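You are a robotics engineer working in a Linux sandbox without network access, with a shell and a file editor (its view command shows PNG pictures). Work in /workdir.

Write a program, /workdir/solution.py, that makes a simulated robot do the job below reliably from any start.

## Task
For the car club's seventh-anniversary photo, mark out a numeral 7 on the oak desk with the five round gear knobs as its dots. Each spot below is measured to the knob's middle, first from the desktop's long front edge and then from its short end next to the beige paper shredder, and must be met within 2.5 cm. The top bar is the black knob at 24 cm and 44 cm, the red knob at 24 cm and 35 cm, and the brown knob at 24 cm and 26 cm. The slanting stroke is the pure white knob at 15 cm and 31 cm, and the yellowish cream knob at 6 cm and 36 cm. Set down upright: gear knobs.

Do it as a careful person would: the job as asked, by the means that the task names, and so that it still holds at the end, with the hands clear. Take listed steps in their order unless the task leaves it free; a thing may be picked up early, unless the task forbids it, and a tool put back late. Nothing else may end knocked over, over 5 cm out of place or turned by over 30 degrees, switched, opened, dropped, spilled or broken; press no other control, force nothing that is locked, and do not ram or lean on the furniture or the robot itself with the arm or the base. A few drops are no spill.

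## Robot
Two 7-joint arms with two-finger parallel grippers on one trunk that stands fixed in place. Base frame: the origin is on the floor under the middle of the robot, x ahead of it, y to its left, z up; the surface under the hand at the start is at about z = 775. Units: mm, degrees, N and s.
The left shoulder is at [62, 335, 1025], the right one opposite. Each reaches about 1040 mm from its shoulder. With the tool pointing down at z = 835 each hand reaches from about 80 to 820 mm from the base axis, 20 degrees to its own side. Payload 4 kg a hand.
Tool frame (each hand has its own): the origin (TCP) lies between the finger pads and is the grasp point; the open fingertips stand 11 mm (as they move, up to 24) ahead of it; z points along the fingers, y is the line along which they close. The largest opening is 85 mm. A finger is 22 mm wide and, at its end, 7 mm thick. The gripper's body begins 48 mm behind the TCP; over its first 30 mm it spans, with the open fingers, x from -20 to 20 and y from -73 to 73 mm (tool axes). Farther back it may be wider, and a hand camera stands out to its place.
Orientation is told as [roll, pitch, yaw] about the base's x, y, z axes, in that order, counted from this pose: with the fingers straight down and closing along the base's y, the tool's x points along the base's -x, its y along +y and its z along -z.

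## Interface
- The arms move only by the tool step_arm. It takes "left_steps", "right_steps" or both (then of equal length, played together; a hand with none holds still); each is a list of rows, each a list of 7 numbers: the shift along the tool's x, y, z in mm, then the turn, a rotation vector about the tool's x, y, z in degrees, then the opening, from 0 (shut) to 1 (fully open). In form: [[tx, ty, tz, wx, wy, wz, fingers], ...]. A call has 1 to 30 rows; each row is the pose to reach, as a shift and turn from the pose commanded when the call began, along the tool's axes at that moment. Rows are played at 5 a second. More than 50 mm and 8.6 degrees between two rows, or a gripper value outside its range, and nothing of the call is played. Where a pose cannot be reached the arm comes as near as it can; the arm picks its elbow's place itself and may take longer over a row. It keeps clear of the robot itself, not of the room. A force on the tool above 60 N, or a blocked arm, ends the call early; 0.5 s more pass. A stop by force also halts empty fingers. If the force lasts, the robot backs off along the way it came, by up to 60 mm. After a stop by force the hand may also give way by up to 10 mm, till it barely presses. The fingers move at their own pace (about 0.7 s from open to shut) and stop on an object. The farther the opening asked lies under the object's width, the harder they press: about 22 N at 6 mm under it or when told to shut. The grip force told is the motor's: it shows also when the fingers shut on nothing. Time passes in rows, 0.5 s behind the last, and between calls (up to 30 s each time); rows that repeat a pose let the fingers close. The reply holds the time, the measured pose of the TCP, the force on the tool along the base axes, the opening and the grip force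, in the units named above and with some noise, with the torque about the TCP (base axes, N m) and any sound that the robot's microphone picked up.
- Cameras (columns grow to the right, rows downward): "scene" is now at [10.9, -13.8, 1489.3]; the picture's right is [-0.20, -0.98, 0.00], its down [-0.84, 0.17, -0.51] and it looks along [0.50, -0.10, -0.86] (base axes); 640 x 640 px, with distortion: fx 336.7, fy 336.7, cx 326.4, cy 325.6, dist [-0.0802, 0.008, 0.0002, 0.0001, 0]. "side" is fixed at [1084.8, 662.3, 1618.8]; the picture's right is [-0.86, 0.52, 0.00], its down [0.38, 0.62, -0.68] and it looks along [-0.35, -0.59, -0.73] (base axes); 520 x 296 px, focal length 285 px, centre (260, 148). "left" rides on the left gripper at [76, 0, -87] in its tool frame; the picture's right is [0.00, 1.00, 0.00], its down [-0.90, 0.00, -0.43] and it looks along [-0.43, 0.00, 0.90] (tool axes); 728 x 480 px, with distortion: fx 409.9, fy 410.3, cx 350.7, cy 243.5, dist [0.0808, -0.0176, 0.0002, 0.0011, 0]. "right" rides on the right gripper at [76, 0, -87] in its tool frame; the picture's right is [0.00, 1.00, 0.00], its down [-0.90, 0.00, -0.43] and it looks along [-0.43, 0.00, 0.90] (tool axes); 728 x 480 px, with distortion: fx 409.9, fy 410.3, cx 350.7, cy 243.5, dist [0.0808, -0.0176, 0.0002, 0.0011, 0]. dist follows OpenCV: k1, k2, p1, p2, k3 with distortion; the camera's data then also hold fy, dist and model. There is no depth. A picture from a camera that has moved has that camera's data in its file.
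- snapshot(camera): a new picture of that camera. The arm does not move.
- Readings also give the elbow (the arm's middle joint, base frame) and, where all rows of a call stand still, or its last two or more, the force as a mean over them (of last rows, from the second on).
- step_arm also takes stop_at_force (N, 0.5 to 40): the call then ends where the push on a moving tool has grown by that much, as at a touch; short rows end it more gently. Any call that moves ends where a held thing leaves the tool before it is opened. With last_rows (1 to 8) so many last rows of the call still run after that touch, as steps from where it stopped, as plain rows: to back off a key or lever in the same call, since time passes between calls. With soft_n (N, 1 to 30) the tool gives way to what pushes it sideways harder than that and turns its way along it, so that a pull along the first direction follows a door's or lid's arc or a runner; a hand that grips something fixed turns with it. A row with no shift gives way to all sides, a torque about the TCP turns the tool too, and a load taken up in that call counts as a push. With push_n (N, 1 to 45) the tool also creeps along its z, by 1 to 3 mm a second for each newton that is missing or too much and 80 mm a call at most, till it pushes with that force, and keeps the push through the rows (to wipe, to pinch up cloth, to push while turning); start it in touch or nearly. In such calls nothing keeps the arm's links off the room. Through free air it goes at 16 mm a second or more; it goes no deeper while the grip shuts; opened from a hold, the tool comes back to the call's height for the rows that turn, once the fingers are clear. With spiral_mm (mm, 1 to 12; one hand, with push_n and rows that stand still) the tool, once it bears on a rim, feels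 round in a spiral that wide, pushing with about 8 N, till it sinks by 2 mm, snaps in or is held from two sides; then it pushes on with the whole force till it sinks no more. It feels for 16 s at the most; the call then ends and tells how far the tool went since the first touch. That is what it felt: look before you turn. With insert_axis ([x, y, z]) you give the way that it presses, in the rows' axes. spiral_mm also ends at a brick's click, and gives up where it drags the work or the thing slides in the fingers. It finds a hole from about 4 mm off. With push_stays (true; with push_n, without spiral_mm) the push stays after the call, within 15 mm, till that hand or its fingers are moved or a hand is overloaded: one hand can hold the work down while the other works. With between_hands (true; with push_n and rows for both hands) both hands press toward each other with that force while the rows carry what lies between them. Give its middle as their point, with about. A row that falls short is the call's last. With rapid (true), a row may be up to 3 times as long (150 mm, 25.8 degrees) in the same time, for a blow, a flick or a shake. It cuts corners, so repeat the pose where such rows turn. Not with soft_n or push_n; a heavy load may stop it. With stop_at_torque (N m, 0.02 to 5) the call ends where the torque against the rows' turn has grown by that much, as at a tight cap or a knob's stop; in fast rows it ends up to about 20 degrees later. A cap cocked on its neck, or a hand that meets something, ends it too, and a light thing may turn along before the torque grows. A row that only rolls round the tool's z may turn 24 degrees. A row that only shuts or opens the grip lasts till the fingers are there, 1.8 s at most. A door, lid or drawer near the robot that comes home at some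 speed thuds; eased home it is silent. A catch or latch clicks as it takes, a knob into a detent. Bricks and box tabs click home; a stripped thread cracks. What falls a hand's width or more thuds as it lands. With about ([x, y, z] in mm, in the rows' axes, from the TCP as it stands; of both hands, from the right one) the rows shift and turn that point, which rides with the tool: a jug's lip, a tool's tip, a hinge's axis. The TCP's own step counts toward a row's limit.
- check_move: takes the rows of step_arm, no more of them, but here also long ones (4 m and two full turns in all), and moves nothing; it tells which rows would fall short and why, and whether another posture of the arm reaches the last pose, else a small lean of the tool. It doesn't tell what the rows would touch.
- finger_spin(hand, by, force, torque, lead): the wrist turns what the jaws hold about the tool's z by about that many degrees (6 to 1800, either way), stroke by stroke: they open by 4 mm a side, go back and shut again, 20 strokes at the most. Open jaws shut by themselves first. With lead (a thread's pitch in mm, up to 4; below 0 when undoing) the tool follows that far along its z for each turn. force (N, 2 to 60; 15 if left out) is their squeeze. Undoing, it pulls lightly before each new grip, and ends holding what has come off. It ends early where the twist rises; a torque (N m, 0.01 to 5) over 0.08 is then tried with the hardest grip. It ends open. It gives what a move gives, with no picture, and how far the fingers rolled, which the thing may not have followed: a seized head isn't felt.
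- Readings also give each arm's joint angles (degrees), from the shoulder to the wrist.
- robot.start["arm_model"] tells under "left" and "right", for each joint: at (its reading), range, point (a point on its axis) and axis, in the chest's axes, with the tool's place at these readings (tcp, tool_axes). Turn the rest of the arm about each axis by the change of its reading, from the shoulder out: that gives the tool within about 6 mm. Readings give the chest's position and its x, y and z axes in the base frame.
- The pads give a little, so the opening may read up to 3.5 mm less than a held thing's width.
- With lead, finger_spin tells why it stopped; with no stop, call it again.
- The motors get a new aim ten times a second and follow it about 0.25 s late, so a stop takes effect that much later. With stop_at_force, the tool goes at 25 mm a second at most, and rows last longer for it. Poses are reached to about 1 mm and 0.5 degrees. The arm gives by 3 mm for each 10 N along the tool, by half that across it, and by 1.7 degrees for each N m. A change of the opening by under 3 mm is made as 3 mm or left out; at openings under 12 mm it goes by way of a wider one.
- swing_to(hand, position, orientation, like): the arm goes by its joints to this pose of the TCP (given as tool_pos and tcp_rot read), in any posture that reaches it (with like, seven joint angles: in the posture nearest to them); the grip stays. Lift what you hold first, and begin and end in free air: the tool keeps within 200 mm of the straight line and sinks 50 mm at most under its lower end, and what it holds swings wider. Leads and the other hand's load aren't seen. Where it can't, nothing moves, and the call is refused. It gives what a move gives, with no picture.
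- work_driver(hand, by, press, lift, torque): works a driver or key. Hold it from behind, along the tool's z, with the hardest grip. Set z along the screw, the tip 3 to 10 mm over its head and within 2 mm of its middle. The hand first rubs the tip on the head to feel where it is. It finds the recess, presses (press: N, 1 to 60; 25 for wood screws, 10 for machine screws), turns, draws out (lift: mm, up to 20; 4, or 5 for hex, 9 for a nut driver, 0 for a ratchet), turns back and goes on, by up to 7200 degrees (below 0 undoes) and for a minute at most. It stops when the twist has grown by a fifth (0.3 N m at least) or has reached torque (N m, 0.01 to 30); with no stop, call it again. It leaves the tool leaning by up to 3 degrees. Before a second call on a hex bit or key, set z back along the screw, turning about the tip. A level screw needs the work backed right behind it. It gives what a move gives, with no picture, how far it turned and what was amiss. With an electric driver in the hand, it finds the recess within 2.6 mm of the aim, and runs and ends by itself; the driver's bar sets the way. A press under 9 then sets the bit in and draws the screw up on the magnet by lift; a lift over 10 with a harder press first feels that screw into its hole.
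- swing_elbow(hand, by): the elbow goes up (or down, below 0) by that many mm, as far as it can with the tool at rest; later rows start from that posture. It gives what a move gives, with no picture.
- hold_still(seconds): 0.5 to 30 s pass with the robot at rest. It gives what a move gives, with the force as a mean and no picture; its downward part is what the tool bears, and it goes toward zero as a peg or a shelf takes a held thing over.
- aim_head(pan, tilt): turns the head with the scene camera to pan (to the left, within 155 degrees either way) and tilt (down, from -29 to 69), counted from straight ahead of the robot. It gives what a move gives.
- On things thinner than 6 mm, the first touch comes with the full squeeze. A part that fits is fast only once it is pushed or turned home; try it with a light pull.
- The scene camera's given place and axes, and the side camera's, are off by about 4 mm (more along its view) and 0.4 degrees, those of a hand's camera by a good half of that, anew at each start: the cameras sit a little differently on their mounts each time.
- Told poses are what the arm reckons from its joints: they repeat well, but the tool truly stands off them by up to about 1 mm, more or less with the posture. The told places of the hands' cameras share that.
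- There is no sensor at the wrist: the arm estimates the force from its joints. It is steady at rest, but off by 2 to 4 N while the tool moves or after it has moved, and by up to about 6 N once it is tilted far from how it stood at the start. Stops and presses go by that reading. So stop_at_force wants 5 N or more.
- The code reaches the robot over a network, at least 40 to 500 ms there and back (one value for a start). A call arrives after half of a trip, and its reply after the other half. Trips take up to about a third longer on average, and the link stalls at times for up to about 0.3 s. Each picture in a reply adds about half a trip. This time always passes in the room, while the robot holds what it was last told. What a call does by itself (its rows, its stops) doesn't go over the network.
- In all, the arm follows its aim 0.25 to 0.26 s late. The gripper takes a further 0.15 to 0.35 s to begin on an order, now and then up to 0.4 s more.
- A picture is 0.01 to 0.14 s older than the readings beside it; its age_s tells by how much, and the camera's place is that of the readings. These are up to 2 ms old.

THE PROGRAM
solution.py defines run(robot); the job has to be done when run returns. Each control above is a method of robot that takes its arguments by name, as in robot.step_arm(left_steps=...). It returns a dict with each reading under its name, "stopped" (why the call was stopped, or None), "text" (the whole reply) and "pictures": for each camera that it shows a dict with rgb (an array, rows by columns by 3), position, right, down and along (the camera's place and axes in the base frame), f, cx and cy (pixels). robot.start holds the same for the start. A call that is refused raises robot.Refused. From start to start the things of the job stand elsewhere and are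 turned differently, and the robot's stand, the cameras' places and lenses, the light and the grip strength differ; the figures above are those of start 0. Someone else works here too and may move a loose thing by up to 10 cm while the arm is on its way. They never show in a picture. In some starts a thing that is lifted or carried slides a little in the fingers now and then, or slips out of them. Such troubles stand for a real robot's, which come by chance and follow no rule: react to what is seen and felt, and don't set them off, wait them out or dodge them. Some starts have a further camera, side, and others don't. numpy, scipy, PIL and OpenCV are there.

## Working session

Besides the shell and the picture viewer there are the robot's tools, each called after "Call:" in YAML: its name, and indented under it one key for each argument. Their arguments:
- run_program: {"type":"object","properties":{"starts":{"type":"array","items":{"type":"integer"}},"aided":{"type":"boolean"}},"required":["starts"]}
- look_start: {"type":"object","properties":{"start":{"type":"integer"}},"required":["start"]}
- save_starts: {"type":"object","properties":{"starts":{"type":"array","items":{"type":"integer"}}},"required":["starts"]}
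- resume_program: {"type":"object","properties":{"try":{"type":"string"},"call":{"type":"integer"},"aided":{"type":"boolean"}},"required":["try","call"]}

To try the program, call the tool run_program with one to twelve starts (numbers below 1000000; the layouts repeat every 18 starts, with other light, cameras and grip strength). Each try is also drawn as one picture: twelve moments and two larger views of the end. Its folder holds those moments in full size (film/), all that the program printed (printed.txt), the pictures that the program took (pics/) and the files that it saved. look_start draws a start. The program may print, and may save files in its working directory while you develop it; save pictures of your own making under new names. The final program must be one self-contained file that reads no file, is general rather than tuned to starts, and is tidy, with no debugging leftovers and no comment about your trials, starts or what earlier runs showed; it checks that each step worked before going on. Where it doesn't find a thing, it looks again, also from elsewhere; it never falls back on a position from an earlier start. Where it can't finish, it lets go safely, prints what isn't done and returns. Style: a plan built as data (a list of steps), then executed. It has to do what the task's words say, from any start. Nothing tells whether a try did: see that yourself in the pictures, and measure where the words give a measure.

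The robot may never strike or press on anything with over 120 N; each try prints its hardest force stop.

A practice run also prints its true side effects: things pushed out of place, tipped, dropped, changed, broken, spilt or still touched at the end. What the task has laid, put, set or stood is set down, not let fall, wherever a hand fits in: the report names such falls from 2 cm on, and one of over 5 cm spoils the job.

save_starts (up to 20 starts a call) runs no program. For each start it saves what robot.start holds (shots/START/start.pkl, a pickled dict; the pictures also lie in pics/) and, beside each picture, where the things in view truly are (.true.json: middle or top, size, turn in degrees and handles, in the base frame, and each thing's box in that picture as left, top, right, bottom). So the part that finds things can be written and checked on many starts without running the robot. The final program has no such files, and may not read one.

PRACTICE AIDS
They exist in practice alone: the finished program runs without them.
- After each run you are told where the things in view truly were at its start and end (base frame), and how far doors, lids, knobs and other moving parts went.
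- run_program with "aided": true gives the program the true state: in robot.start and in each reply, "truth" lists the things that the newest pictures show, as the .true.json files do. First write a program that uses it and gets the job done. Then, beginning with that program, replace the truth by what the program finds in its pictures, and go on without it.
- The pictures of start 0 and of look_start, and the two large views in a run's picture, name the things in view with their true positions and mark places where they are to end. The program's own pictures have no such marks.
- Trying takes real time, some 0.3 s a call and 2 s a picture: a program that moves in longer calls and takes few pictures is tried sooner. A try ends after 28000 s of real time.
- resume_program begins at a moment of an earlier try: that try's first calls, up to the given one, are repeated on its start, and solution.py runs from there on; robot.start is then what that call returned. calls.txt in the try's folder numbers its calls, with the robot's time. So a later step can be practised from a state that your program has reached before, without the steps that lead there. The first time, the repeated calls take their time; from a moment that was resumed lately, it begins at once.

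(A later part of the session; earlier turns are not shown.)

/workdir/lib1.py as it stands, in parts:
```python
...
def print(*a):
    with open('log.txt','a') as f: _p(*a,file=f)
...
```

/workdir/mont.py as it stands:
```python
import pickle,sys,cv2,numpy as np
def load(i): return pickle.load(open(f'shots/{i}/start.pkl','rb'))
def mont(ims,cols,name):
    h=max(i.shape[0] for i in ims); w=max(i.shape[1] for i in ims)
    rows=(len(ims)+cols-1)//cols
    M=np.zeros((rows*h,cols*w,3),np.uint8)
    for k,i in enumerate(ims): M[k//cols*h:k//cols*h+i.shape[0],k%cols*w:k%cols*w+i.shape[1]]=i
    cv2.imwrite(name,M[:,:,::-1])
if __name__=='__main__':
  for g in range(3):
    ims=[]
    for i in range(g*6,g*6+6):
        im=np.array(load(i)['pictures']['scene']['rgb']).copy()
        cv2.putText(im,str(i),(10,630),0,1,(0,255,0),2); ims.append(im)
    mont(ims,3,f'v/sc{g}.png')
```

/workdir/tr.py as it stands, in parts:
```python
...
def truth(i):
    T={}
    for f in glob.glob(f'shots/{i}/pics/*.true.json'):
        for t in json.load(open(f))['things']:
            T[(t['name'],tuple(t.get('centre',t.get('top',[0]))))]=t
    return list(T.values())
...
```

```bash
cd /workdir; for i in 3 5 12; do echo == $i; grep -v -E "park|desk|open|^\[" runs/004_start$i/log.txt | sed 's/ None \[\]//; s/err \[[^]]*\]//; s/  */ /g' | cut -c1-230; done; for i in 1 4 15; do echo == $i;  grep -E "MOVED|held|after" runs/004_start$i/log.txt | tr -s ' ' | tr '\n' ';'; done; grep -E "down|open" runs/004_start1/log.txt | head -4 | cut -c1-300
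```

```text
== 3
black [755. 72. 806.]
 shut lean 30 t 28.8 z 808.3 F [-0.5, 0.7, 0.2] w 0.0 34.2
 [([804.0, 131.0, 799.0], 0)]
 carry t 33.5 z 838.0 F [0.5, -0.4, 1.6] w 0.0 33.5
 held [ 25.2 129.5 -39. ] 0
 down t 37.3 z 801.4 F [0.3, -1.6, 3.2] w 0.0 34.0
 after [ 24.1 130.5 -7. ] 0
red [666. 135. 806.]
 shut lean 30 t 49.8 z 808.1 F [0.5, -0.8, 2.6] w 43.1 41.8
 [([666.0, 134.0, 799.0], 0)]
 carry t 55.8 z 838.8 F [-0.6, -0.2, 2.2] w 43.1 41.9
 held [ 1.1 -0.8 -8.8] 0
 down t 60.0 z 808.3 F [-0.5, -1.5, 2.9] w 43.1 41.6 stopped in row 13 (left hand): the force on the tool changed by as much as was asked; the commanded pose now lies on the row's line, as far along as the tool got ["stopped in ro
 after [ 0.7 -0.9 -7. ] 0
brown [804. 131. 806.]
 shut lean 30 t 72.9 z 809.0 F [0.4, -1.2, 2.3] w 43.1 41.5
 [([804.0, 131.0, 799.0], 0)]
 carry t 80.9 z 839.0 F [-0.4, -1.3, 2.3] w 43.1 41.7
 held [ 0.6 -1.2 -11. ] 0
 down t 84.8 z 809.2 F [-0.6, -0.8, 2.7] w 43.1 41.8 stopped in row 13 (left hand): the force on the tool changed by as much as was asked; the commanded pose now lies on the row's line, as far along as the tool got ["stopped in ro
 after [ 0.4 -0.2 -7. ] 0
white [707. 184. 806.]
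 shut lean 30 t 98.0 z 808.6 F [0.8, 0.6, 2.2] w 43.7 41.7
 [([707.0, 184.0, 799.0], 0)]
 carry t 105.2 z 839.3 F [1.3, -0.1, 1.8] w 43.7 41.5
 held [ 0. -1. -9.3] 0
 down t 109.0 z 808.7 F [-0.4, -0.5, 2.2] w 43.7 42.0 stopped in row 13 (left hand): the force on the tool changed by as much as was asked; the commanded pose now lies on the row's line, as far along as the tool got ["stopped in r
 after [-0.4 -0.2 -7. ] 0
cream [ 331. -237. 806.]
 shut lean 30 t 121.7 z 808.3 F [-0.4, -0.2, 3.0] w 43.7 41.2
 [([331.0, -238.0, 799.0], 0)]
 carry t 126.9 z 838.0 F [-1.0, -1.8, 2.0] w 43.7 41.8
 held [ 3.2 -3. -9. ] 0
 down t 130.6 z 807.9 F [0.8, 0.1, 3.4] w 43.7 42.0 stopped in row 12 (left hand): the force on the tool changed by as much as was asked; the commanded pose now lies on the row's line, as far along as the tool got ["stopped in row
 after [ 0.9 -1.2 -7. ] 0
== 5
black [704. 38. 806.]
 shut lean 30 t 25.9 z 808.7 F [-1.6, 1.1, 0.3] w 43.2 23.4
 [([704.0, 38.0, 799.0], 0)]
 carry t 29.5 z 837.7 F [0.0, 0.1, -0.7] w 43.2 23.3
 held [ 1.3 -1. -9.7] 0
 down t 32.9 z 809.0 F [-1.0, -0.6, -0.1] w 43.2 24.0 stopped in row 13 (left hand): the force on the tool changed by as much as was asked; the commanded pose now lies on the row's line, as far along as the tool got ["stopped in r
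 after [ 0.1 -0.5 -7. ] 0
red [615. 82. 806.]
 shut lean 30 t 43.5 z 808.0 F [0.5, 0.3, -0.4] w 0.0 19.4
 [([668.0, 56.0, 799.0], 0)]
 carry t 48.4 z 838.5 F [0.1, 0.1, -0.2] w 0.0 19.5
 held [ 64.4 62.5 -39.5] 0
 down t 51.8 z 801.3 F [-1.4, 0.2, 1.5] w 0.0 19.4
 after [63.7 63.1 -7. ] 0
brown [791. 105. 806.]
 shut lean 30 t 63.2 z 808.0 F [-1.0, 0.6, -0.8] w 43.2 24.0
 [([791.0, 105.0, 799.0], 0)]
 carry t 69.0 z 838.6 F [-1.2, -1.6, 1.9] w 7.9 1.7 stopped in row 19 (left hand): the held thing left the tool; the commanded pose is now the measured one ['stopped in row 19 (left hand): the held thing left the tool; the command
 held [ 3.7 70.6 -41.6] 103
 after [ 10.4 185.8 -9. ] 103
white [707. 184. 806.]
 shut lean 30 t 79.5 z 808.7 F [0.3, -0.3, 0.9] w 43.2 23.1
 [([707.0, 184.0, 799.0], 0)]
 carry t 85.3 z 838.7 F [-1.0, 1.6, -0.8] w 43.2 23.6
 held [ 0.4 -1.4 -10.7] 4
 down t 88.7 z 810.5 F [-1.3, 0.3, 0.7] w 43.2 23.9 stopped in row 13 (left hand): the force on the tool changed by as much as was asked; the commanded pose now lies on the row's line, as far along as the tool got ["stopped in row
 after [-1.4 -1.2 -7. ] 0
cream [ 347. -236. 806.]
 shut lean 30 t 100.4 z 808.4 F [-1.4, -1.8, -0.2] w 43.6 23.7
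 [([347.0, -236.0, 799.0], 0)]
 carry t 105.0 z 839.1 F [-1.4, -0.3, -1.0] w 43.6 24.1
 held [ 2.1 -1.3 -9.1] 0
 down t 107.3 z 824.1 F [0.1, 0.9, 0.4] w 43.6 23.8 stopped in row 8 (left hand): the force on the tool changed by as much as was asked; the commanded pose now lies on the row's line, as far along as the tool got ["stopped in row 
 after [-0.1 0.8 -7. ] 0
== 12
black [793. 72. 806.]
 shut lean 30 t 26.6 z 809.3 F [0.6, -1.4, 2.3] w 43.7 33.0
 [([793.0, 72.0, 799.0], 0)]
 carry t 30.8 z 839.1 F [0.7, -1.5, 0.6] w 43.7 33.0
 held [ 1.1 -0.5 -10.1] 0
 down t 34.5 z 809.2 F [0.5, -0.8, 2.4] w 43.7 33.1 stopped in row 13 (left hand): the force on the tool changed by as much as was asked; the commanded pose now lies on the row's line, as far along as the tool got ["stopped in row
 after [ 1.1 -0.5 -7. ] 0
red [758. 154. 806.]
 shut lean 30 t 47.7 z 809.3 F [0.9, 0.2, 0.3] w 43.1 32.5
 [([758.0, 155.0, 799.0], 0)]
 carry t 53.3 z 838.4 F [0.5, -0.4, 1.5] w 42.8 31.8
 held [ 0.7 0.1 -11.4] 6
 down t 56.9 z 810.7 F [1.0, -0.9, 2.5] w 42.8 31.9 stopped in row 12 (left hand): the force on the tool changed by as much as was asked; the commanded pose now lies on the row's line, as far along as the tool got ["stopped in row
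 after [-0.3 4.1 -7. ] 0
brown [882. 123. 806.]
 shut lean 30 t 69.0 z 808.7 F [0.9, 0.0, 1.7] w 43.1 32.5
 [([882.0, 123.0, 799.0], 0)]
 carry t 72.8 z 839.8 F [0.0, -0.8, 2.3] w 10.8 1.8 stopped in row 7 (left hand): the held thing left the tool; the commanded pose is now the measured one ['stopped in row 7 (left hand): the held thing left the tool; the commanded
 held [ -6.3 46.9 -42.8] 103
 after [152.4 297.8 -9. ] 103
white [813. 220. 806.]
 shut lean 30 t 82.2 z 808.6 F [0.5, -1.3, 0.8] w 43.7 32.9
 [([813.0, 220.0, 799.0], 0)]
 carry t 88.4 z 838.3 F [-0.3, -1.0, -0.2] w 43.7 32.9
 held [ 1.9 -2.5 -15.3] 2
 down t 91.7 z 814.6 F [0.0, -1.2, 2.6] w 43.7 32.6 stopped in row 11 (left hand): the force on the tool changed by as much as was asked; the commanded pose now lies on the row's line, as far along as the tool got ["stopped in row
 after [ 1.6 -0.2 -7. ] 0
cream [ 426. -225. 806.]
 shut lean 30 t 103.3 z 808.7 F [0.2, -1.3, 0.9] w 43.1 32.5
 [([426.0, -225.0, 799.0], 0)]
 carry t 108.5 z 838.8 F [-0.4, -2.4, 1.0] w 43.1 33.2
 held [ 1. -0.5 -9.8] 0
 down t 112.2 z 808.6 F [0.6, -2.0, 2.5] w 43.1 32.5 stopped in row 13 (left hand): the force on the tool changed by as much as was asked; the commanded pose now lies on the row's line, as far along as the tool got ["stopped in ro
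 after [-0.1 -0.2 -7. ] 0
== 1
 held [ 0.9 -1.3 -10.4] 0; after [ 0.1 -0.5 -7. ] 0; held [ 1.7 -1.5 -9.6] 0; after [ 0.7 -0.9 -7. ] 0; held [ 0.6 -0.1 -9.2] 0; after [-0.6 0.8 -7. ] 0; held [ 2.3 -1.4 -10.7] 0; after [ 0.6 -0.2 -7. ] 0; held [ 2.5 -1.3 -9. ] 0; after [ 0.9 -1.2 -7. ] 0;== 4
 held [ 0.7 -0.9 -9.8] 1; after [-0.9 -0.5 -7. ] 0; held [ 1.8 -2. -9.8] 0; after [ 0.7 -0.9 -7. ] 0; held [ 1.9 -2.1 -9.6] 0; after [ 1.4 -1.2 -7. ] 0; held [ 0.9 -1.8 -9.8] 1; after [-0.4 -0.2 -7. ] 0; held [ 1.7 -0.7 -9.5] 0; after [-0.1 -1.2 -7. ] 0;== 15
 held [ 0.7 -1.3 -10.1] 0; after [ 0.1 -1.5 -7. ] 0; held [ 1.2 -2.1 -9.3] 0; after [-0.3 0.1 -7. ] 0; held [ 0.3 -1.8 -10.6] 0; after [ 0.4 -1.2 -7. ] 0; MOVED 77.17512552629896 [647. 117. 806.]; held [ 1.9 -3. -10.5] 0; after [ 0.6 -1.2 -7. ] 0; held [ 1.1 -2.3 -8.9] 0; after [-1.1 -0.2 -7. ] 0;  down t 35.5 err [ 0.6 -0.1  8.4] z 809.0 F [0.2, 0.7, 0.5] w 43.2 30.7 stopped in row 12 (left hand): the force on the tool changed by as much as was asked; the commanded pose now lies on the row's line, as far along as the tool got ["stopped in row 12 (left hand): the force on the tool changed by
  open t 37.9 err [-0.7  0.3 -0.1] z 808.9 F [0.2, -0.2, 0.7] w 62.1 0.0 None []
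  down t 59.8 err [ 0.2 -0.2  8.3] z 808.9 F [0.9, -0.4, -0.6] w 43.5 30.8 stopped in row 13 (left hand): the force on the tool changed by as much as was asked; the commanded pose now lies on the row's line, as far along as the tool got ["stopped in row 13 (left hand): the force on the tool changed 
  open t 62.1 err [0.  0.6 0. ] z 808.9 F [0.5, -0.7, -1.6] w 61.2 0.0 None []
```

```bash
cd /workdir; cat > data.py <<'E'
import pickle,glob,cv2,numpy as np
from mont import mont,load
def rd(f):
    d=pickle.load(open(f,'rb')); d['pic']['rgb']=cv2.imdecode(d['pic']['rgb'],1); d['f']=f; return d
def files(run,pat='*'): return sorted(glob.glob(f'runs/{run}/*{pat}*.pkl'))
E
python3 -c "
from data import *
fs=files('004_start5','held_brown')+files('004_start5','after_brown')+files('004_start5','after_white')+files('004_start12','held_brown')+files('004_start12','after_brown')+files('004_start12','held_white')+[files('004_start%d'%i,'hover_white')[-1] for i in (1,3,4,5,12,15)]+[files('004_start%d'%i,'hover_cream')[-1] for i in (1,3,4,12)]+[files('004_start%d'%i,'desk')[j] for i in (4,15) for j in (0,1)]
mont([cv2.resize(rd(f)['pic']['rgb'],None,fx=.55,fy=.55,interpolation=cv2.INTER_AREA) for f in fs],4,'v/h.png')
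for r in ('004_start5','004_start12'):
  for f in files(r):
    for t in rd(f)['truth']:
        if t['name']=='gear knob' and t['tilt']>20: print(f[5:],t['centre'],t['yaw'],t['tilt'],t['foot_top_z'],set(t)-{'name','centre','yaw','tilt','foot_top_z','size','box'})
"
```

```text
004_start5/15_left_held_brown.pkl [541.0, -47.0, 797.0] -164.0 103 [769.0, 825.0] set()
004_start5/16_left_after_brown.pkl [541.0, -47.0, 797.0] -164.0 103 [769.0, 825.0] set()
004_start5/17_scene_mid.pkl [541.0, -47.0, 797.0] -164.0 103 [769.0, 825.0] set()
004_start5/18_left_hover_white.pkl [541.0, -47.0, 797.0] -164.0 103 [769.0, 825.0] set()
004_start5/19_left_grip_white.pkl [541.0, -47.0, 797.0] -164.0 103 [769.0, 825.0] set()
004_start5/20_left_held_white.pkl [505.0, -49.0, 797.0] -73.0 103 [768.0, 826.0] set()
004_start5/21_left_after_white.pkl [505.0, -49.0, 797.0] -73.0 103 [768.0, 826.0] set()
004_start5/22_scene_mid.pkl [505.0, -49.0, 797.0] -73.0 103 [768.0, 826.0] set()
004_start5/23_left_hover_cream.pkl [505.0, -49.0, 797.0] -73.0 103 [768.0, 826.0] set()
004_start5/24_left_grip_cream.pkl [505.0, -49.0, 797.0] -73.0 103 [768.0, 826.0] set()
004_start5/25_left_held_cream.pkl [505.0, -49.0, 797.0] -73.0 103 [768.0, 826.0] set()
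004_start5/26_left_after_cream.pkl [557.0, -45.0, 797.0] -168.0 103 [762.0, 833.0] set()
004_start5/27_scene_mid.pkl [557.0, -45.0, 797.0] -168.0 103 [762.0, 833.0] set()
004_start5/28_scene_end.pkl [557.0, -45.0, 797.0] -168.0 103 [762.0, 833.0] set()
004_start12/15_left_held_brown.pkl [789.0, 100.0, 797.0] -17.0 103 [764.0, 830.0] set()
004_start12/16_left_after_brown.pkl [789.0, 100.0, 797.0] -17.0 103 [764.0, 830.0] set()
004_start12/17_scene_mid.pkl [789.0, 100.0, 797.0] -17.0 103 [764.0, 830.0] set()
004_start12/18_left_hover_white.pkl [789.0, 100.0, 797.0] -17.0 103 [764.0, 830.0] set()
004_start12/19_left_grip_white.pkl [789.0, 100.0, 797.0] -17.0 103 [764.0, 830.0] set()
004_start12/20_left_held_white.pkl [789.0, 100.0, 797.0] -17.0 103 [764.0, 830.0] set()
004_start12/21_left_after_white.pkl [789.0, 100.0, 797.0] -17.0 103 [764.0, 830.0] set()
004_start12/22_scene_mid.pkl [789.0, 100.0, 797.0] -17.0 103 [764.0, 830.0] set()
004_start12/23_left_hover_cream.pkl [789.0, 100.0, 797.0] -17.0 103 [764.0, 830.0] set()
004_start12/24_left_grip_cream.pkl [789.0, 100.0, 797.0] -17.0 103 [764.0, 830.0] set()
004_start12/25_left_held_cream.pkl [789.0, 100.0, 797.0] -17.0 103 [764.0, 830.0] set()
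004_start12/26_left_after_cream.pkl [789.0, 100.0, 797.0] -17.0 103 [764.0, 830.0] set()
004_start12/27_scene_mid.pkl [789.0, 100.0, 797.0] -17.0 103 [764.0, 830.0] set()
004_start12/28_scene_end.pkl [789.0, 100.0, 797.0] -17.0 103 [764.0, 830.0] set()
```

View /workdir/v/h.png

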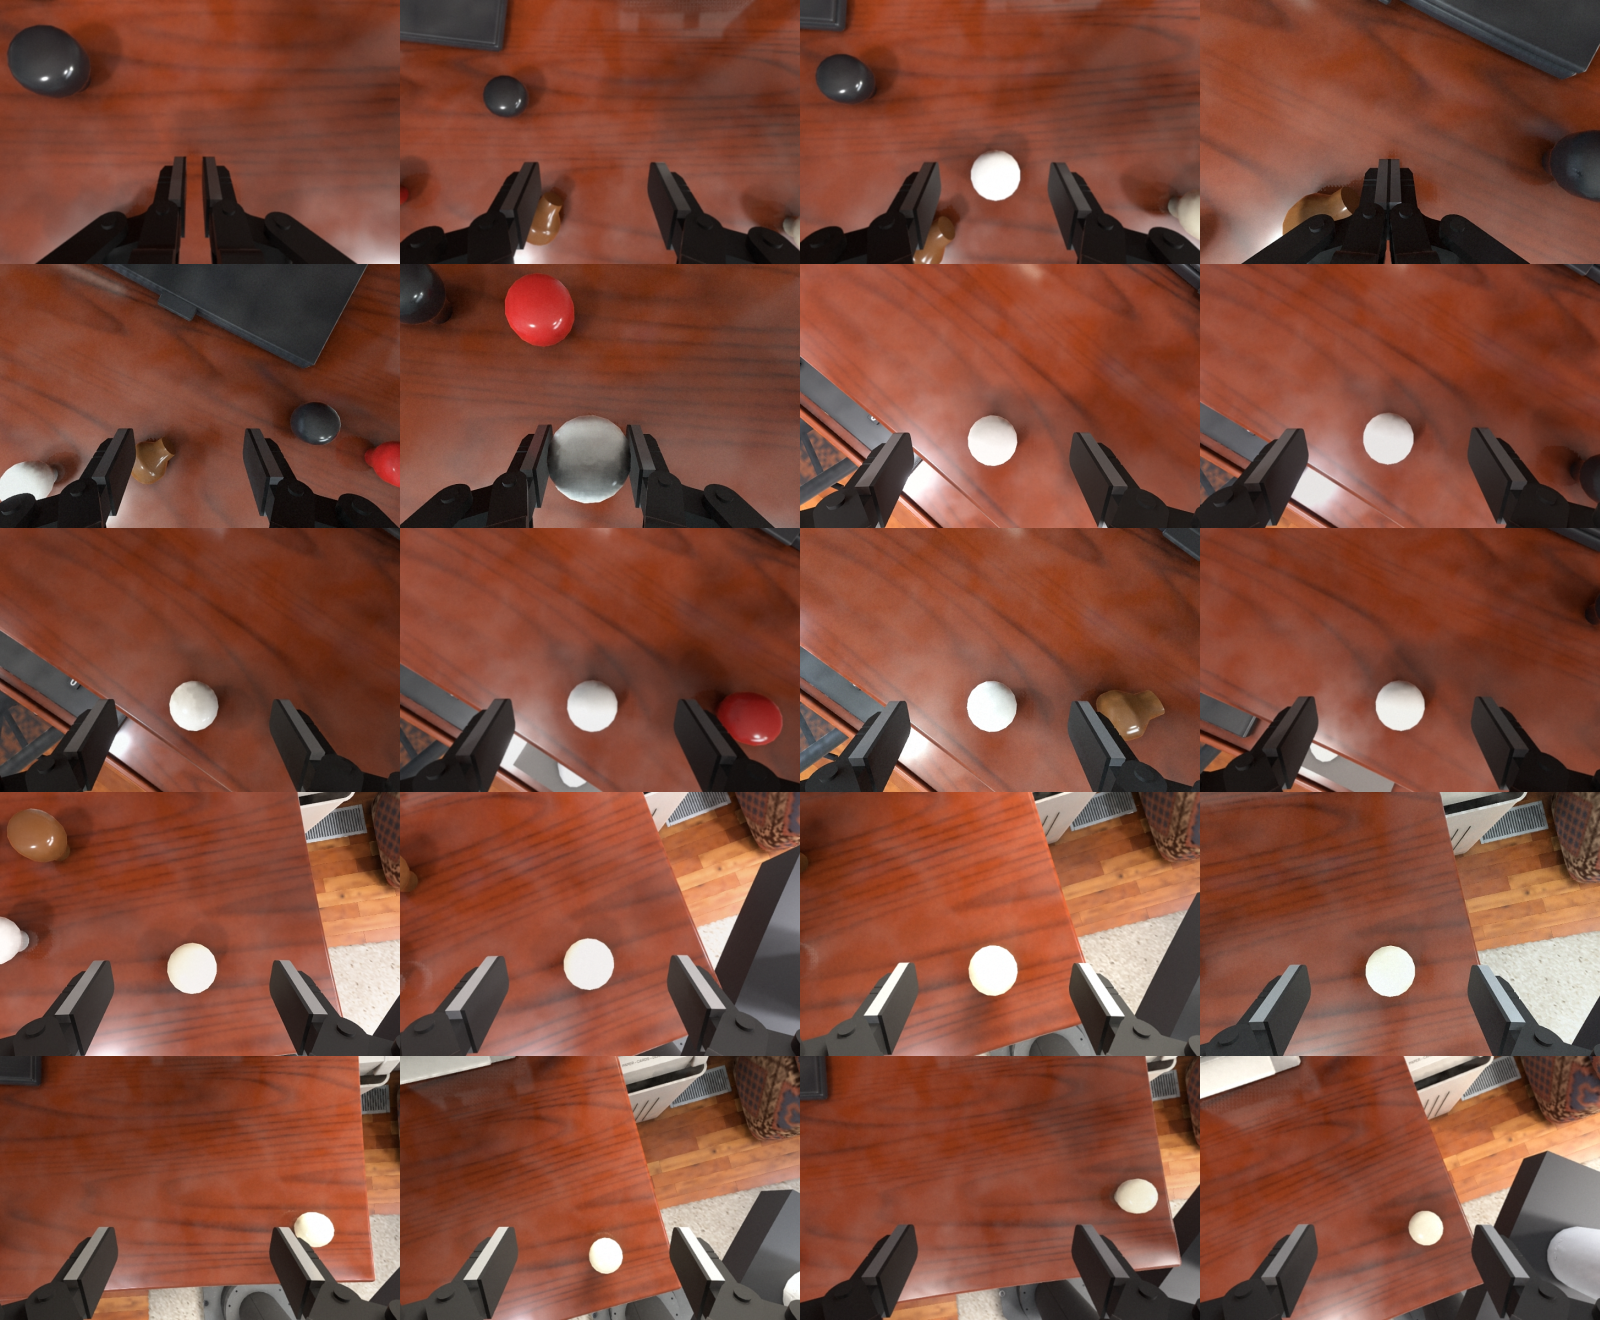

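```bash
cd /workdir; cat > prof.py <<'E'
from data import *
import json
def proj(p,X):
    R=np.array([p['right'],p['down'],p['along']]); c=(X-np.array(p['position']))@R.T
    x,y=c[...,0]/c[...,2],c[...,1]/c[...,2]; k1,k2,p1,p2,k3=p['dist']; r=x*x+y*y; g=1+k1*r+k2*r*r
    return np.stack([p['f']*(x*g+2*p1*x*y+p2*(r+2*x*x))+p['cx'],p['fy']*(y*g+p1*(r+2*y*y)+2*p2*x*y)+p['cy']],-1).astype('float32')
PR=np.array([(11,0),(11,12),(20,22),(22,31),(20,40),(12,45.5),(0,48)])
ims=[]
def show(p,h,a):
    s=h-np.array(p['position']); D=np.linalg.norm(s); s/=D; up=a-(a@s)*s; up/=np.linalg.norm(up); sd=np.cross(s,up)
    g=(np.arange(500)-250)/7
    uv=proj(p,h+g[None,:,None]*sd-g[:,None,None]*up)
    im=cv2.remap((255*(p['rgb']/255.)**.6).astype('uint8'),uv,None,cv2.INTER_CUBIC)
    M=np.zeros((500,500),'uint8'); t=np.linspace(0,6.283,60)[:,None]; e2=np.cross(a,sd)
    rings=[(z-31)*a+r*(np.cos(t)*sd+np.sin(t)*e2) for r,z in PR]
    for A,B in zip(rings,rings[1:]):
        P=np.vstack([A,B]); k=D/(D+P@s); cv2.fillConvexPoly(M,cv2.convexHull(np.c_[250+7*k*(P@sd),250-7*k*(P@up)].round().astype('int32')),1)
    for q in cv2.findContours(M,0,1)[0][0][::12,0]: cv2.circle(im,tuple(q),1,(0,255,0),-1)
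    ims.append(im)
for n in ('038','040'):
    p=json.load(open(f'runs/002_start0/pics/{n}_right.json')); p['rgb']=cv2.imread(f'runs/002_start0/pics/{n}_right.png')[:,:,::-1]
    show(p,np.array([694,-142,806.]),np.array([0,0,1.]))
p=rd(files('004_start12','hover_white')[-1])['pic']
az=np.radians(122);t=np.radians(103); a=np.array([np.cos(az)*np.sin(t),np.sin(az)*np.sin(t),np.cos(t)])
show(p,np.array([789,100,798.5])+7*a,a)
mont(ims,3,'v/h.png')
E
python3 prof.py
```

```text
(no output)
```

View /workdir/v/h.png

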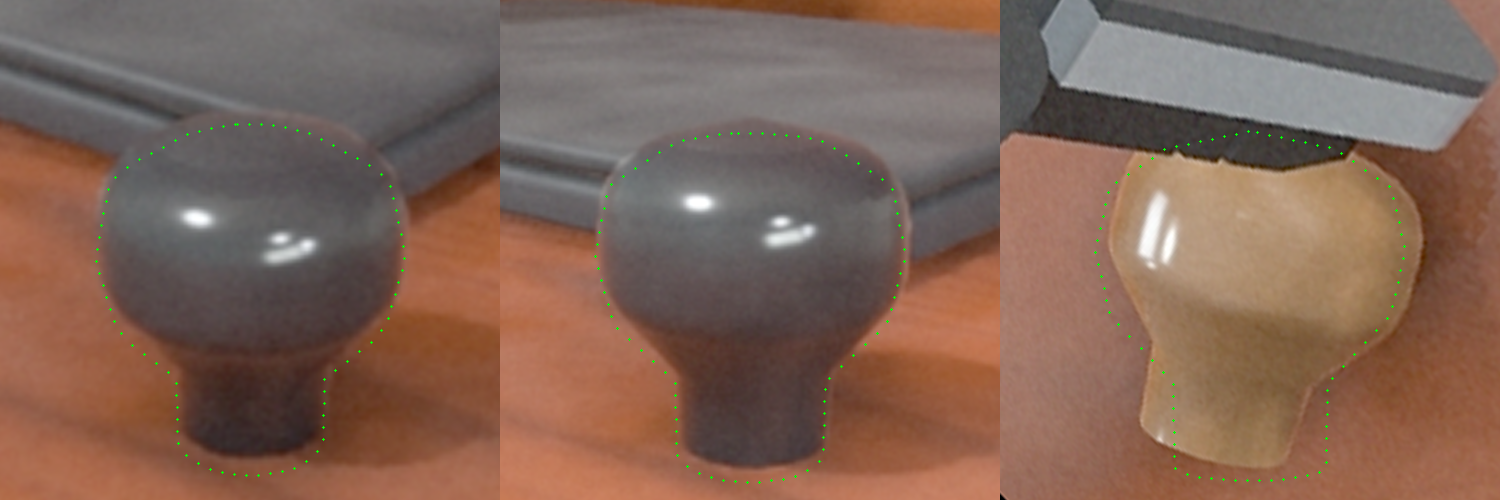

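```bash
cd /workdir; mkdir -p src; cat > src/a_head.py <<'E'
"""Mark out a numeral 7 on the desk with five gear knobs.

The left hand does the work while the right one waits at the side. Lengths are
in mm and angles in degrees, in the base frame unless stated otherwise.
"""
from dataclasses import dataclass, field
from functools import lru_cache
from typing import NamedTuple

import cv2
import numpy as np
from scipy import ndimage, sparse
from scipy.sparse.csgraph import dijkstra
from scipy.spatial.transform import Rotation

# Colour: (distance from the long front edge, distance from the shredder's end).
SPOTS = {
    "black": (240, 440),
    "red": (240, 350),
    "brown": (240, 260),
    "white": (150, 310),
    "cream": (60, 360),
}

# Each step names a method of Job and its arguments.
PLAN = [
    ("clear_view",),
    ("find_desk",),
    ("survey",),
    *[("place", colour) for colour in SPOTS],
    ("review",),
]

UP = np.array([0.0, 0.0, 1.0])
DESK_Z = 775.0
DESK_LENGTH = 1250.0   # how far from the shredder's end knobs are looked for
DESK_DEPTH = 440.0     # and how far from the front edge
BARE_DEPTH = 290.0     # laptop, printer and hutch stand behind this strip

# A knob as (radius, height) from foot to top. Its "head" is the centre of the widest ring.
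KNOB_PROFILE = np.array([(10.5, 0), (11, 11), (19.5, 22), (22, 31), (20, 40), (13, 45.5), (0, 48)])
HEAD_HEIGHT = 31.0
HEAD_RADIUS = 22.0


class Trouble(Exception):
    """A step did not work."""


def unit(vectors):
    return vectors / np.maximum(np.linalg.norm(vectors, axis=-1, keepdims=True), 1e-9)


def wrap(angle):
    return (angle + 180.0) % 360.0 - 180.0


def bearing(vector):
    return float(np.degrees(np.arctan2(vector[1], vector[0])))


def direction(heading, tilt=90.0):
    """Unit vectors with this compass heading and this angle from straight up."""
    heading, tilt = np.broadcast_arrays(np.radians(heading), np.radians(tilt))
    return np.stack([np.sin(tilt) * np.cos(heading), np.sin(tilt) * np.sin(heading), np.cos(tilt)], -1)


def flat_distance(a, b):
    return np.linalg.norm((np.asarray(a) - b)[..., :2], axis=-1)


E
cat > src/b_body.py <<'E'
# ---------------------------------------------------------------- the robot's shape

def tool_frame(reading, hand):
    """Measured place and axes (as columns) of a hand."""
    turn = Rotation.from_euler("xyz", reading[f"{hand}_tcp_rot"], degrees=True).as_matrix()
    return np.array(reading[f"{hand}_tool_pos"], float), turn @ np.diag([-1.0, 1.0, -1.0])


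@lru_cache(maxsize=None)
def hand_spheres(opening):
    """Spheres (x, y, z, radius) in the tool frame that fill the hand at this opening."""
    half = opening / 2
    tip = 24.0 - 13.0 * (opening / 85.0) ** 2.5
    finger = [(x, half + 3.5, z, 4) for x in (-7.5, -2.5, 2.5, 7.5) for z in np.linspace(tip - 3.5, tip - 35, 8)]
    for x in (-6, 6):
        finger += list(np.linspace((x, half + 13, tip - 44, 11), (x, 55, -66, 17), 5))
        finger += list(np.linspace((x, half + 9, tip - 48, 11), (x, 15, -68, 17), 5))
    finger = np.array(finger)
    wrist = np.linspace((0, 0, -100, 38), (0, 0, -310, 52), 9)
    cameras = [(76, 0, -100, 22), (55, -28, -155, 26), (55, 0, -155, 26), (55, 28, -155, 26)]
    return np.vstack([finger, finger * (1, -1, 1, 1), wrist, cameras])


def placed_hand(position, axes, opening):
    spheres = hand_spheres(int(np.clip(opening, 0, 85)))
    return np.column_stack([position + spheres[:, :3] @ axes.T, spheres[:, 3]])


def arm_spheres(reading, hand, shoulder):
    """Spheres in the base frame that fill one arm as it stands."""
    position, axes = tool_frame(reading, hand)
    joints = [shoulder, reading[f"{hand}_elbow"], position - 310.0 * axes[:, 2]]
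    links = [np.linspace((*a, 52), (*b, 52), 14) for a, b in zip(joints, joints[1:])]
    return np.vstack([placed_hand(position, axes, reading[f"{hand}_gripper_width"]), *links])


E
cat > src/c_view.py <<'E'
# ---------------------------------------------------------------- pictures

class View:
    """A picture that can be read at points of the room.

    Colours are held as tints: yellowness (near 0 on the desk's wood, in shade
    and glare alike), redness and brightness.
    """

    def __init__(self, picture, body):
        self.position = np.array(picture["position"], float)
        self.axes = np.array([picture["right"], picture["down"], picture["along"]], float)
        self.focal = np.array([picture["f"], picture.get("fy", picture["f"])])
        self.centre = np.array([picture["cx"], picture["cy"]])
        self.distortion = picture.get("dist", np.zeros(5))
        red, green, blue = cv2.split(cv2.GaussianBlur(np.asarray(picture["rgb"], np.float32), (0, 0), 0.7))
        total = red + green + blue + 30
        self.layers = cv2.merge([3 * (green - blue - 0.28 * (red - green)) / total, (red - green) / total,
                                 0.25 * np.log(total), self._unhidden(red.shape, body)])

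    def _unhidden(self, shape, body):
        """1 where the robot's own body is not in the way, else 0."""
        mask = np.ones(shape, np.float32)
        sight = unit(body[:, :3] - self.position)
        across = unit(np.cross(sight, self.axes[1]))
        circle = direction(np.arange(0, 360, 30))
        rims = circle[:, :1] * across[:, None] + circle[:, 1:2] * np.cross(sight, across)[:, None]
        for pixels, ahead in zip(*self.project(body[:, None, :3] + (body[:, None, 3:] + 1) * rims)):
            if ahead.sum() > 2:
                cv2.fillConvexPoly(mask, cv2.convexHull(pixels[ahead].round().astype(np.int32)), 0)
        return mask

    def project(self, points):
        """Pixels of the points, and whether each lies ahead of the lens."""
        local = (points - self.position) @ self.axes.T
        depth = np.maximum(local[..., 2], 1.0)
        x, y = local[..., 0] / depth, local[..., 1] / depth
        k1, k2, p1, p2, k3 = self.distortion
        r2 = x * x + y * y
        gain = 1 + r2 * (k1 + r2 * (k2 + r2 * k3))
        bent = np.stack([x * gain + 2 * p1 * x * y + p2 * (r2 + 2 * x * x),
                         y * gain + 2 * p2 * x * y + p1 * (r2 + 2 * y * y)], -1)
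        return bent * self.focal + self.centre, (local[..., 2] > 15) & (r2 < 4)

    def tints(self, points):
        """Tints seen at the points, and whether each point is in sight."""
        pixels, ahead = self.project(points)
        pixels = np.where(ahead[..., None], pixels, -9).astype(np.float32)
        read = cv2.remap(self.layers, pixels.reshape(-1, *pixels.shape[-2:]), None, cv2.INTER_LINEAR)
        read = read.reshape(*ahead.shape, 4)
        return read[..., :3], read[..., 3] > 0.99


def woodiness(tints):
    """From 0 to 1: how much tints look like the desk's reddish wood."""
    yellow, red = tints[..., 0], tints[..., 1]
    return np.clip((0.22 - np.abs(yellow)) / 0.08, 0, 1) * np.clip((red - 0.04) / 0.05, 0, 1)


# ---------------------------------------------------------------- the desk

class Desk(NamedTuple):
    """The desktop's corner by the shredder, and the heading of the front edge from there."""
    corner: np.ndarray
    heading: float

    def point(self, from_front, from_end, height=0.0):
        return (self.corner + np.multiply.outer(from_front, direction(self.heading - 90))
                + np.multiply.outer(from_end, direction(self.heading)) + height * UP)

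    def grid(self, from_front, from_end, height=0.0):
        return self.point(*np.meshgrid(from_front, from_end, indexing="ij"), height)

    def measure(self, points):
        """Distances of points from the front edge and from the short end."""
        offset = points - self.corner
        return offset @ direction(self.heading - 90), offset @ direction(self.heading)


def running_mean(values, size, axis):
    """Mean over the next `size` cells along an axis."""
    return ndimage.uniform_filter1d(values, size, axis, mode="constant", origin=-(size // 2))


def edge_evidence(tints, seen, axis, band):
    """Per cell: does wood begin here along this axis, and can the picture tell?"""
    smooth = ndimage.uniform_filter1d(tints, 2 * band + 1, 1 - axis)
    inside = running_mean(smooth, band, axis)
    contrast = np.linalg.norm(inside - np.roll(inside, band, axis), axis=-1)
    known = ndimage.minimum_filter(seen, 2 * band + 1, mode="constant").astype(np.float32)
    return known * woodiness(np.roll(inside, -band, axis)) * contrast / (contrast + 0.15), known


def fit_desk(views, near, span, headings, cell, lengths):
    """The right-angled corner of wood that the views show best, and how well (0 to 1).

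    The corner is sought within `span` of `near`; `lengths` tells how much of the
    front edge and of the short end is compared.
    """
    band = max(2, round(5 / cell))
    front_cells, end_cells = (round(length / cell) for length in lengths)
    rows, columns = (np.arange(-span, span + length, cell) for length in lengths[::-1])
    count = round(2 * span / cell)
    best, best_score = None, -1.0
    for heading in headings:
        frame = Desk(near, heading)
        maps = [view.tints(frame.grid(rows, columns)) for view in views]
        score = 1.0
        for axis, cells in enumerate((front_cells, end_cells)):
            evidence, known = np.sum([edge_evidence(*each, axis, band) for each in maps], axis=0)
            share = running_mean(evidence, cells, 1 - axis) / np.maximum(running_mean(known, cells, 1 - axis), 0.6)
            score = score * np.sqrt(np.maximum(share, 0))
        wood = sum(woodiness(tints) * seen for tints, seen in maps)
        seen = sum(seen.astype(np.float32) for _, seen in maps)
        wood, seen = (running_mean(running_mean(each, round(BARE_DEPTH / cell), 0), front_cells, 1)
                      for each in (wood, seen))
        score = (score * (wood / np.maximum(seen, 0.3)) ** 2)[:count, :count]
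        row, column = np.unravel_index(score.argmax(), score.shape)
        if score[row, column] > best_score:
            best_score = float(score[row, column])
            best = Desk(frame.point(rows[row] - cell / 2, columns[column] - cell / 2), float(heading))
    return best, best_score


def rough_desk(view):
    """The desk anywhere before the robot, from one picture of the head camera."""
    return fit_desk([view], np.array([350.0, 0.0, DESK_Z]), 600, np.arange(0, 180, 1.5), 6, (900, 560))


def exact_desk(views, rough):
    """The desk from pictures taken above its edges."""
    near, _ = fit_desk(views, rough.corner, 90, rough.heading + np.arange(-6, 6.1, 1.0), 3, (480, 300))
    return fit_desk(views, near.corner, 20, near.heading + np.arange(-1, 1.1, 0.2), 1, (480, 300))


E
cat > src/d_knob.py <<'E'
# ---------------------------------------------------------------- the knobs

@dataclass(eq=False)
class Knob:
    head: np.ndarray
    axis: np.ndarray = field(default_factory=UP.copy)  # from foot to top
    disturbed: bool = False                            # it may have toppled since it was last seen

    @property
    def tilt(self):
        return float(np.degrees(np.arccos(np.clip(self.axis[2], -1, 1))))

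    @property
    def upright(self):
        return self.tilt < 30

    def spheres(self):
        return np.array([(*self.head, HEAD_RADIUS), (*(self.head - 22 * self.axis), 13)])


class Sighting(NamedTuple):
    kind: str  # "black", "red", "brown" or "pale"
    head: np.ndarray
    score: float
    yellowness: float


def resting_height(tilt):
    """Height of the head above the desk when a knob rests at this tilt."""
    tilt = np.radians(np.asarray(tilt, float))[..., None]
    radius, height = KNOB_PROFILE.T
    return (radius * np.abs(np.sin(tilt)) + (HEAD_HEIGHT - height) * np.cos(tilt)).max(axis=-1)


@lru_cache(maxsize=None)
def outline(aspect, nearness, count):
    """Points and outward normals of a knob's outline, as (sideways, topward) from its head.

    The aspect is the angle between its axis and the way to the camera; the
    nearness is 1000 over the camera's distance.
    """
    scale, middle = 4, 200
    sine, cosine = np.sin(np.radians(aspect)), np.cos(np.radians(aspect))
    circle = direction(np.arange(0, 360, 10))
    rings = []
    for radius, height in KNOB_PROFILE - (0, HEAD_HEIGHT):
        toward = height * cosine - radius * circle[:, 1] * sine
        ring = np.column_stack([radius * circle[:, 0], height * sine + radius * circle[:, 1] * cosine])
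        rings.append((middle + scale * ring / (1 - toward[:, None] * nearness / 1000)).round().astype(np.int32))
    shape = np.zeros((2 * middle, 2 * middle), np.uint8)
    for pair in zip(rings, rings[1:]):
        cv2.fillConvexPoly(shape, cv2.convexHull(np.vstack(pair)), 1)
    rim = cv2.findContours(shape, cv2.RETR_EXTERNAL, cv2.CHAIN_APPROX_NONE)[0][0][:, 0]
    rim = ndimage.gaussian_filter1d((rim - middle) / scale, 4, axis=0, mode="wrap")
    normals = unit(np.roll(rim, -2, 0) - np.roll(rim, 2, 0))[:, ::-1] * (1, -1)
    normals *= np.sign(np.sum(normals * rim))
    chosen = np.arange(count) * len(rim) // count
    return rim[chosen], normals[chosen]


def match_outlines(view, heads, axes, gaps, count):
    """Compare supposed knobs with a picture.

    Gives for each one a score up to 1, for its own tint just inside the outline
    and another just outside (by each of the gaps), and that own tint.
    """
    axes = np.broadcast_to(axes, heads.shape)
    toward = unit(view.position - heads)
    nearness = np.minimum(np.round(1000 / np.linalg.norm(view.position - heads, axis=1)), 9).astype(int)
    aspects = 2 * np.round(np.degrees(np.arccos(np.clip(np.sum(axes * toward, 1), -1, 1))) / 2).astype(int)
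    sideways = unit(np.cross(axes + 1e-5, toward))
    plane = np.stack([sideways, np.cross(toward, sideways)], 1)
    shapes = np.array([outline(aspect, near, count) for aspect, near in zip(aspects, nearness)])
    rims, normals = shapes[:, 0] @ plane, shapes[:, 1] @ plane
    core, core_seen = view.tints(heads[:, None] + rims * np.resize([0.65, 0.35], count)[:, None])
    own = np.median(core, axis=1, keepdims=True)
    score = np.zeros(len(heads))
    for gap in gaps:
        inner, inner_seen = view.tints(heads[:, None] + rims - gap * normals)
        outer, outer_seen = view.tints(heads[:, None] + rims + gap * normals)
        inner, outer = (np.linalg.norm(each - own, axis=-1) for each in (inner, outer))
        seen = inner_seen & outer_seen
        evidence = np.tanh((outer - inner) / 0.15) * seen
        score += evidence.sum(1) / np.maximum(seen.sum(1), 0.85 * count)
    return score / len(gaps) * (core_seen.mean(1) > 0.75), own[:, 0]


def kind_of(tint, wood):
    """The kind of knob that has this tint beside that of the wood, or None."""
    yellow, red, bright = tint - wood
    if tint[1] < 0.085 and tint[0] < 0.3:
        return "pale" if bright > 0.07 else "black"
    if yellow < -0.15 and red > 0.03:
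        return "red"
    if yellow > 0.12 and bright < 0.2:
        return "brown"
    return None


def flat_offsets(radius, step):
    line = np.arange(-radius, radius + step / 2, step)
    return np.array([(x, y, 0.0) for x in line for y in line])


def find_knobs(view, desk):
    """Everything on the desk that looks like a knob's head, the best match first."""
    cell = 4
    places = desk.grid(np.arange(-4, DESK_DEPTH, cell), np.arange(-4, DESK_LENGTH, cell), HEAD_HEIGHT)
    tints, seen = view.tints(places)
    wooden = seen & (woodiness(tints) > 0.5)
    if not wooden.any():
        return []
    wood = np.median(tints[wooden], axis=0)
    odd = seen & (np.linalg.norm(tints - wood, axis=-1) > 0.12)
    scores = np.zeros(odd.shape)
    for row in np.flatnonzero(odd.any(axis=1)):
        scores[row, odd[row]] = match_outlines(view, places[row, odd[row]], UP, (5,), 24)[0]
    sightings = []
    for place in places[(scores > 0.4) & (scores == ndimage.maximum_filter(scores, 11))]:
        pixel = np.linalg.norm(place - view.position) / view.focal[0]
        heads = place + flat_offsets(5, 0.5)
        fits, own = match_outlines(view, heads, UP, (1.5 * pixel, 2 + pixel, 5), 48)
        best = fits.argmax()
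        kind = kind_of(own[best], wood)
        if kind and fits[best] > 0.35:
            face, face_seen = view.tints(heads[best] + flat_offsets(12, 2))
            sightings.append(Sighting(kind, heads[best], float(fits[best]), float(face[face_seen, 0].mean())))
    return sorted(sightings, key=lambda each: -each.score)


def fit_knob(views, near):
    """The resting pose, upright or fallen, that fits the views best near a place, and its score."""
    def rate(poses, gaps):
        heads = np.column_stack([poses[:, :2], DESK_Z + resting_height(poses[:, 3])])
        axes = direction(poses[:, 2], poses[:, 3])
        return np.mean([match_outlines(view, heads, axes, gaps, 48)[0] for view in views], axis=0)

    def polish(pose, steps):
        moves = np.unique((np.array(list(np.ndindex(3, 3, 3, 3))) - 1) * steps, axis=0)
        for scale in (1, 1, 1, 0.5, 0.5, 0.25, 0.25):
            scores = rate(pose + scale * moves, (0.8, 2, 4))
            pose = pose + scale * moves[scores.argmax()]
        return float(scores.max()), tuple(pose)

    places = (near + flat_offsets(8, 4))[:, :2]
    fits = []
    for tilt in (0, 75, 105, 135, 165):
        poses = np.array([(*place, heading, tilt) for place in places for heading in range(0, 360 if tilt else 1, 20)])
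        steps = (2, 2, 8, 8) if tilt else (2, 2, 0, 0)
        fits.append(polish(poses[rate(poses, (4,)).argmax()], steps))
    standing, fallen = fits[0], max(fits[1:])
    toppled = fallen[0] > standing[0] + 0.04 and abs(fallen[1][3]) > 45
    score, (x, y, heading, tilt) = fallen if toppled else standing
    return Knob(np.array([x, y, DESK_Z + resting_height(tilt)]), direction(heading, tilt)), score


E
cat src/[a-d]_*.py > per.py
cat > t_desk.py <<'E'
from data import *; from per import *; import time,sys; from tr import truth
SH={'left':np.array([62,335,1025.]),'right':np.array([62,-335,1025.])}
def tdesk(T):
    top=[np.array(t['top']) for t in T if t['name']=='oak desk'][0]
    return Desk(top-550*direction(45)-140*direction(-45),45.)
def body(s): return np.vstack([arm_spheres(s,h,SH[h]) for h in SH])
def vw(d): return View(d['pic'],d['body'] if 'body' in d else placed_hand(*d['pose'],d['w']))
if __name__=='__main__':
  ims=[]
  for i in range(18):
    s=load(i); D=tdesk(truth(i)); t=time.time(); v=View(s['pictures']['scene'],body(s)); d,sc=rough_desk(v)
    print(i,np.round(D.measure(d.corner)),d.heading,round(sc,2),round(time.time()-t,1),end=' | ')
    if i<1: ims.append((s['pictures']['scene']['rgb']*(v.layers[...,3:]*.5+.5)+(1-v.layers[...,3:])*[0,100,0]).astype('uint8')[:480])
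  print()
  for i in (1,3,4,5,12,15):
    r=f'004_start{i}'; a=rd(files(r,'survey')[0]); D=tdesk(a['truth']); d,sc=rough_desk(vw(a)); t=time.time()
    e,se=exact_desk([vw(rd(f)) for f in files(r,'desk')],d)
    print(i,np.round(D.measure(d.corner)),d.heading,round(sc,2),'fine',np.round(D.measure(e.corner),1),round(e.heading,1),round(se,2),round(time.time()-t,1),np.round(D.measure(e.point(240,440)),1))
  for f in (files(r,'desk')[0],files(r,'held')[1],files(r,'after')[1]):
    a=rd(f); v=vw(a); ims.append((a['pic']['rgb']*(v.layers[...,3:]*.5+.5)+(1-v.layers[...,3:])*[0,100,0]).astype('uint8'))
  mont([cv2.resize(i,None,fx=.55,fy=.55) for i in ims],4,'v/h.png')
E
python3 t_desk.py
```

```text
0 [-10.   7.] 45.0 0.44 2.0 | 1 [-13.  -3.] 45.0 0.37 1.7 | 2 [-12.  -2.] 45.0 0.43 1.8 | 3 [-7.  6.] 45.0 0.46 1.7 | 4 [ 3. 16.] 45.0 0.4 1.7 | 5 [-13.  12.] 45.0 0.45 1.8 | 6 [-10.   7.] 45.0 0.46 1.8 | 7 [-16.   7.] 45.0 0.42 1.8 | 8 [0. 4.] 45.0 0.46 1.8 | 9 [-7. -3.] 45.0 0.44 1.8 | 10 [-1.  4.] 45.0 0.45 1.7 | 11 [0. 4.] 45.0 0.45 1.8 | 12 [-4.  2.] 45.0 0.38 1.8 | 13 [-6.  4.] 45.0 0.45 1.7 | 14 [ 4. 10.] 46.5 0.43 1.8 | 15 [-7. 12.] 45.0 0.44 1.8 | 16 [-7.  6.] 45.0 0.44 1.8 | 17 [-7. 10.] 45.0 0.44 1.9 | 
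1 [-13.  -9.] 45.0 0.41 fine [2.7 3.9] 45.0 0.47 0.7 [242.7 443.9]
3 [-7.  6.] 45.0 0.48 fine [7.7 3.9] 45.0 0.42 0.7 [247.7 443.9]
4 [-3. 16.] 45.0 0.42 fine [4.2 6.4] 44.8 0.46 0.7 [245.7 445.5]
5 [-13.  12.] 45.0 0.47 fine [1.7 2.9] 44.6 0.43 0.8 [244.7 441.2]
12 [ 2. -1.] 46.5 0.41 fine [1.8 3.8] 44.9 0.46 0.7 [242.5 443.4]
15 [-7. 12.] 45.0 0.46 fine [2.7 3.9] 44.8 0.44 0.7 [244.2 443. ]
```

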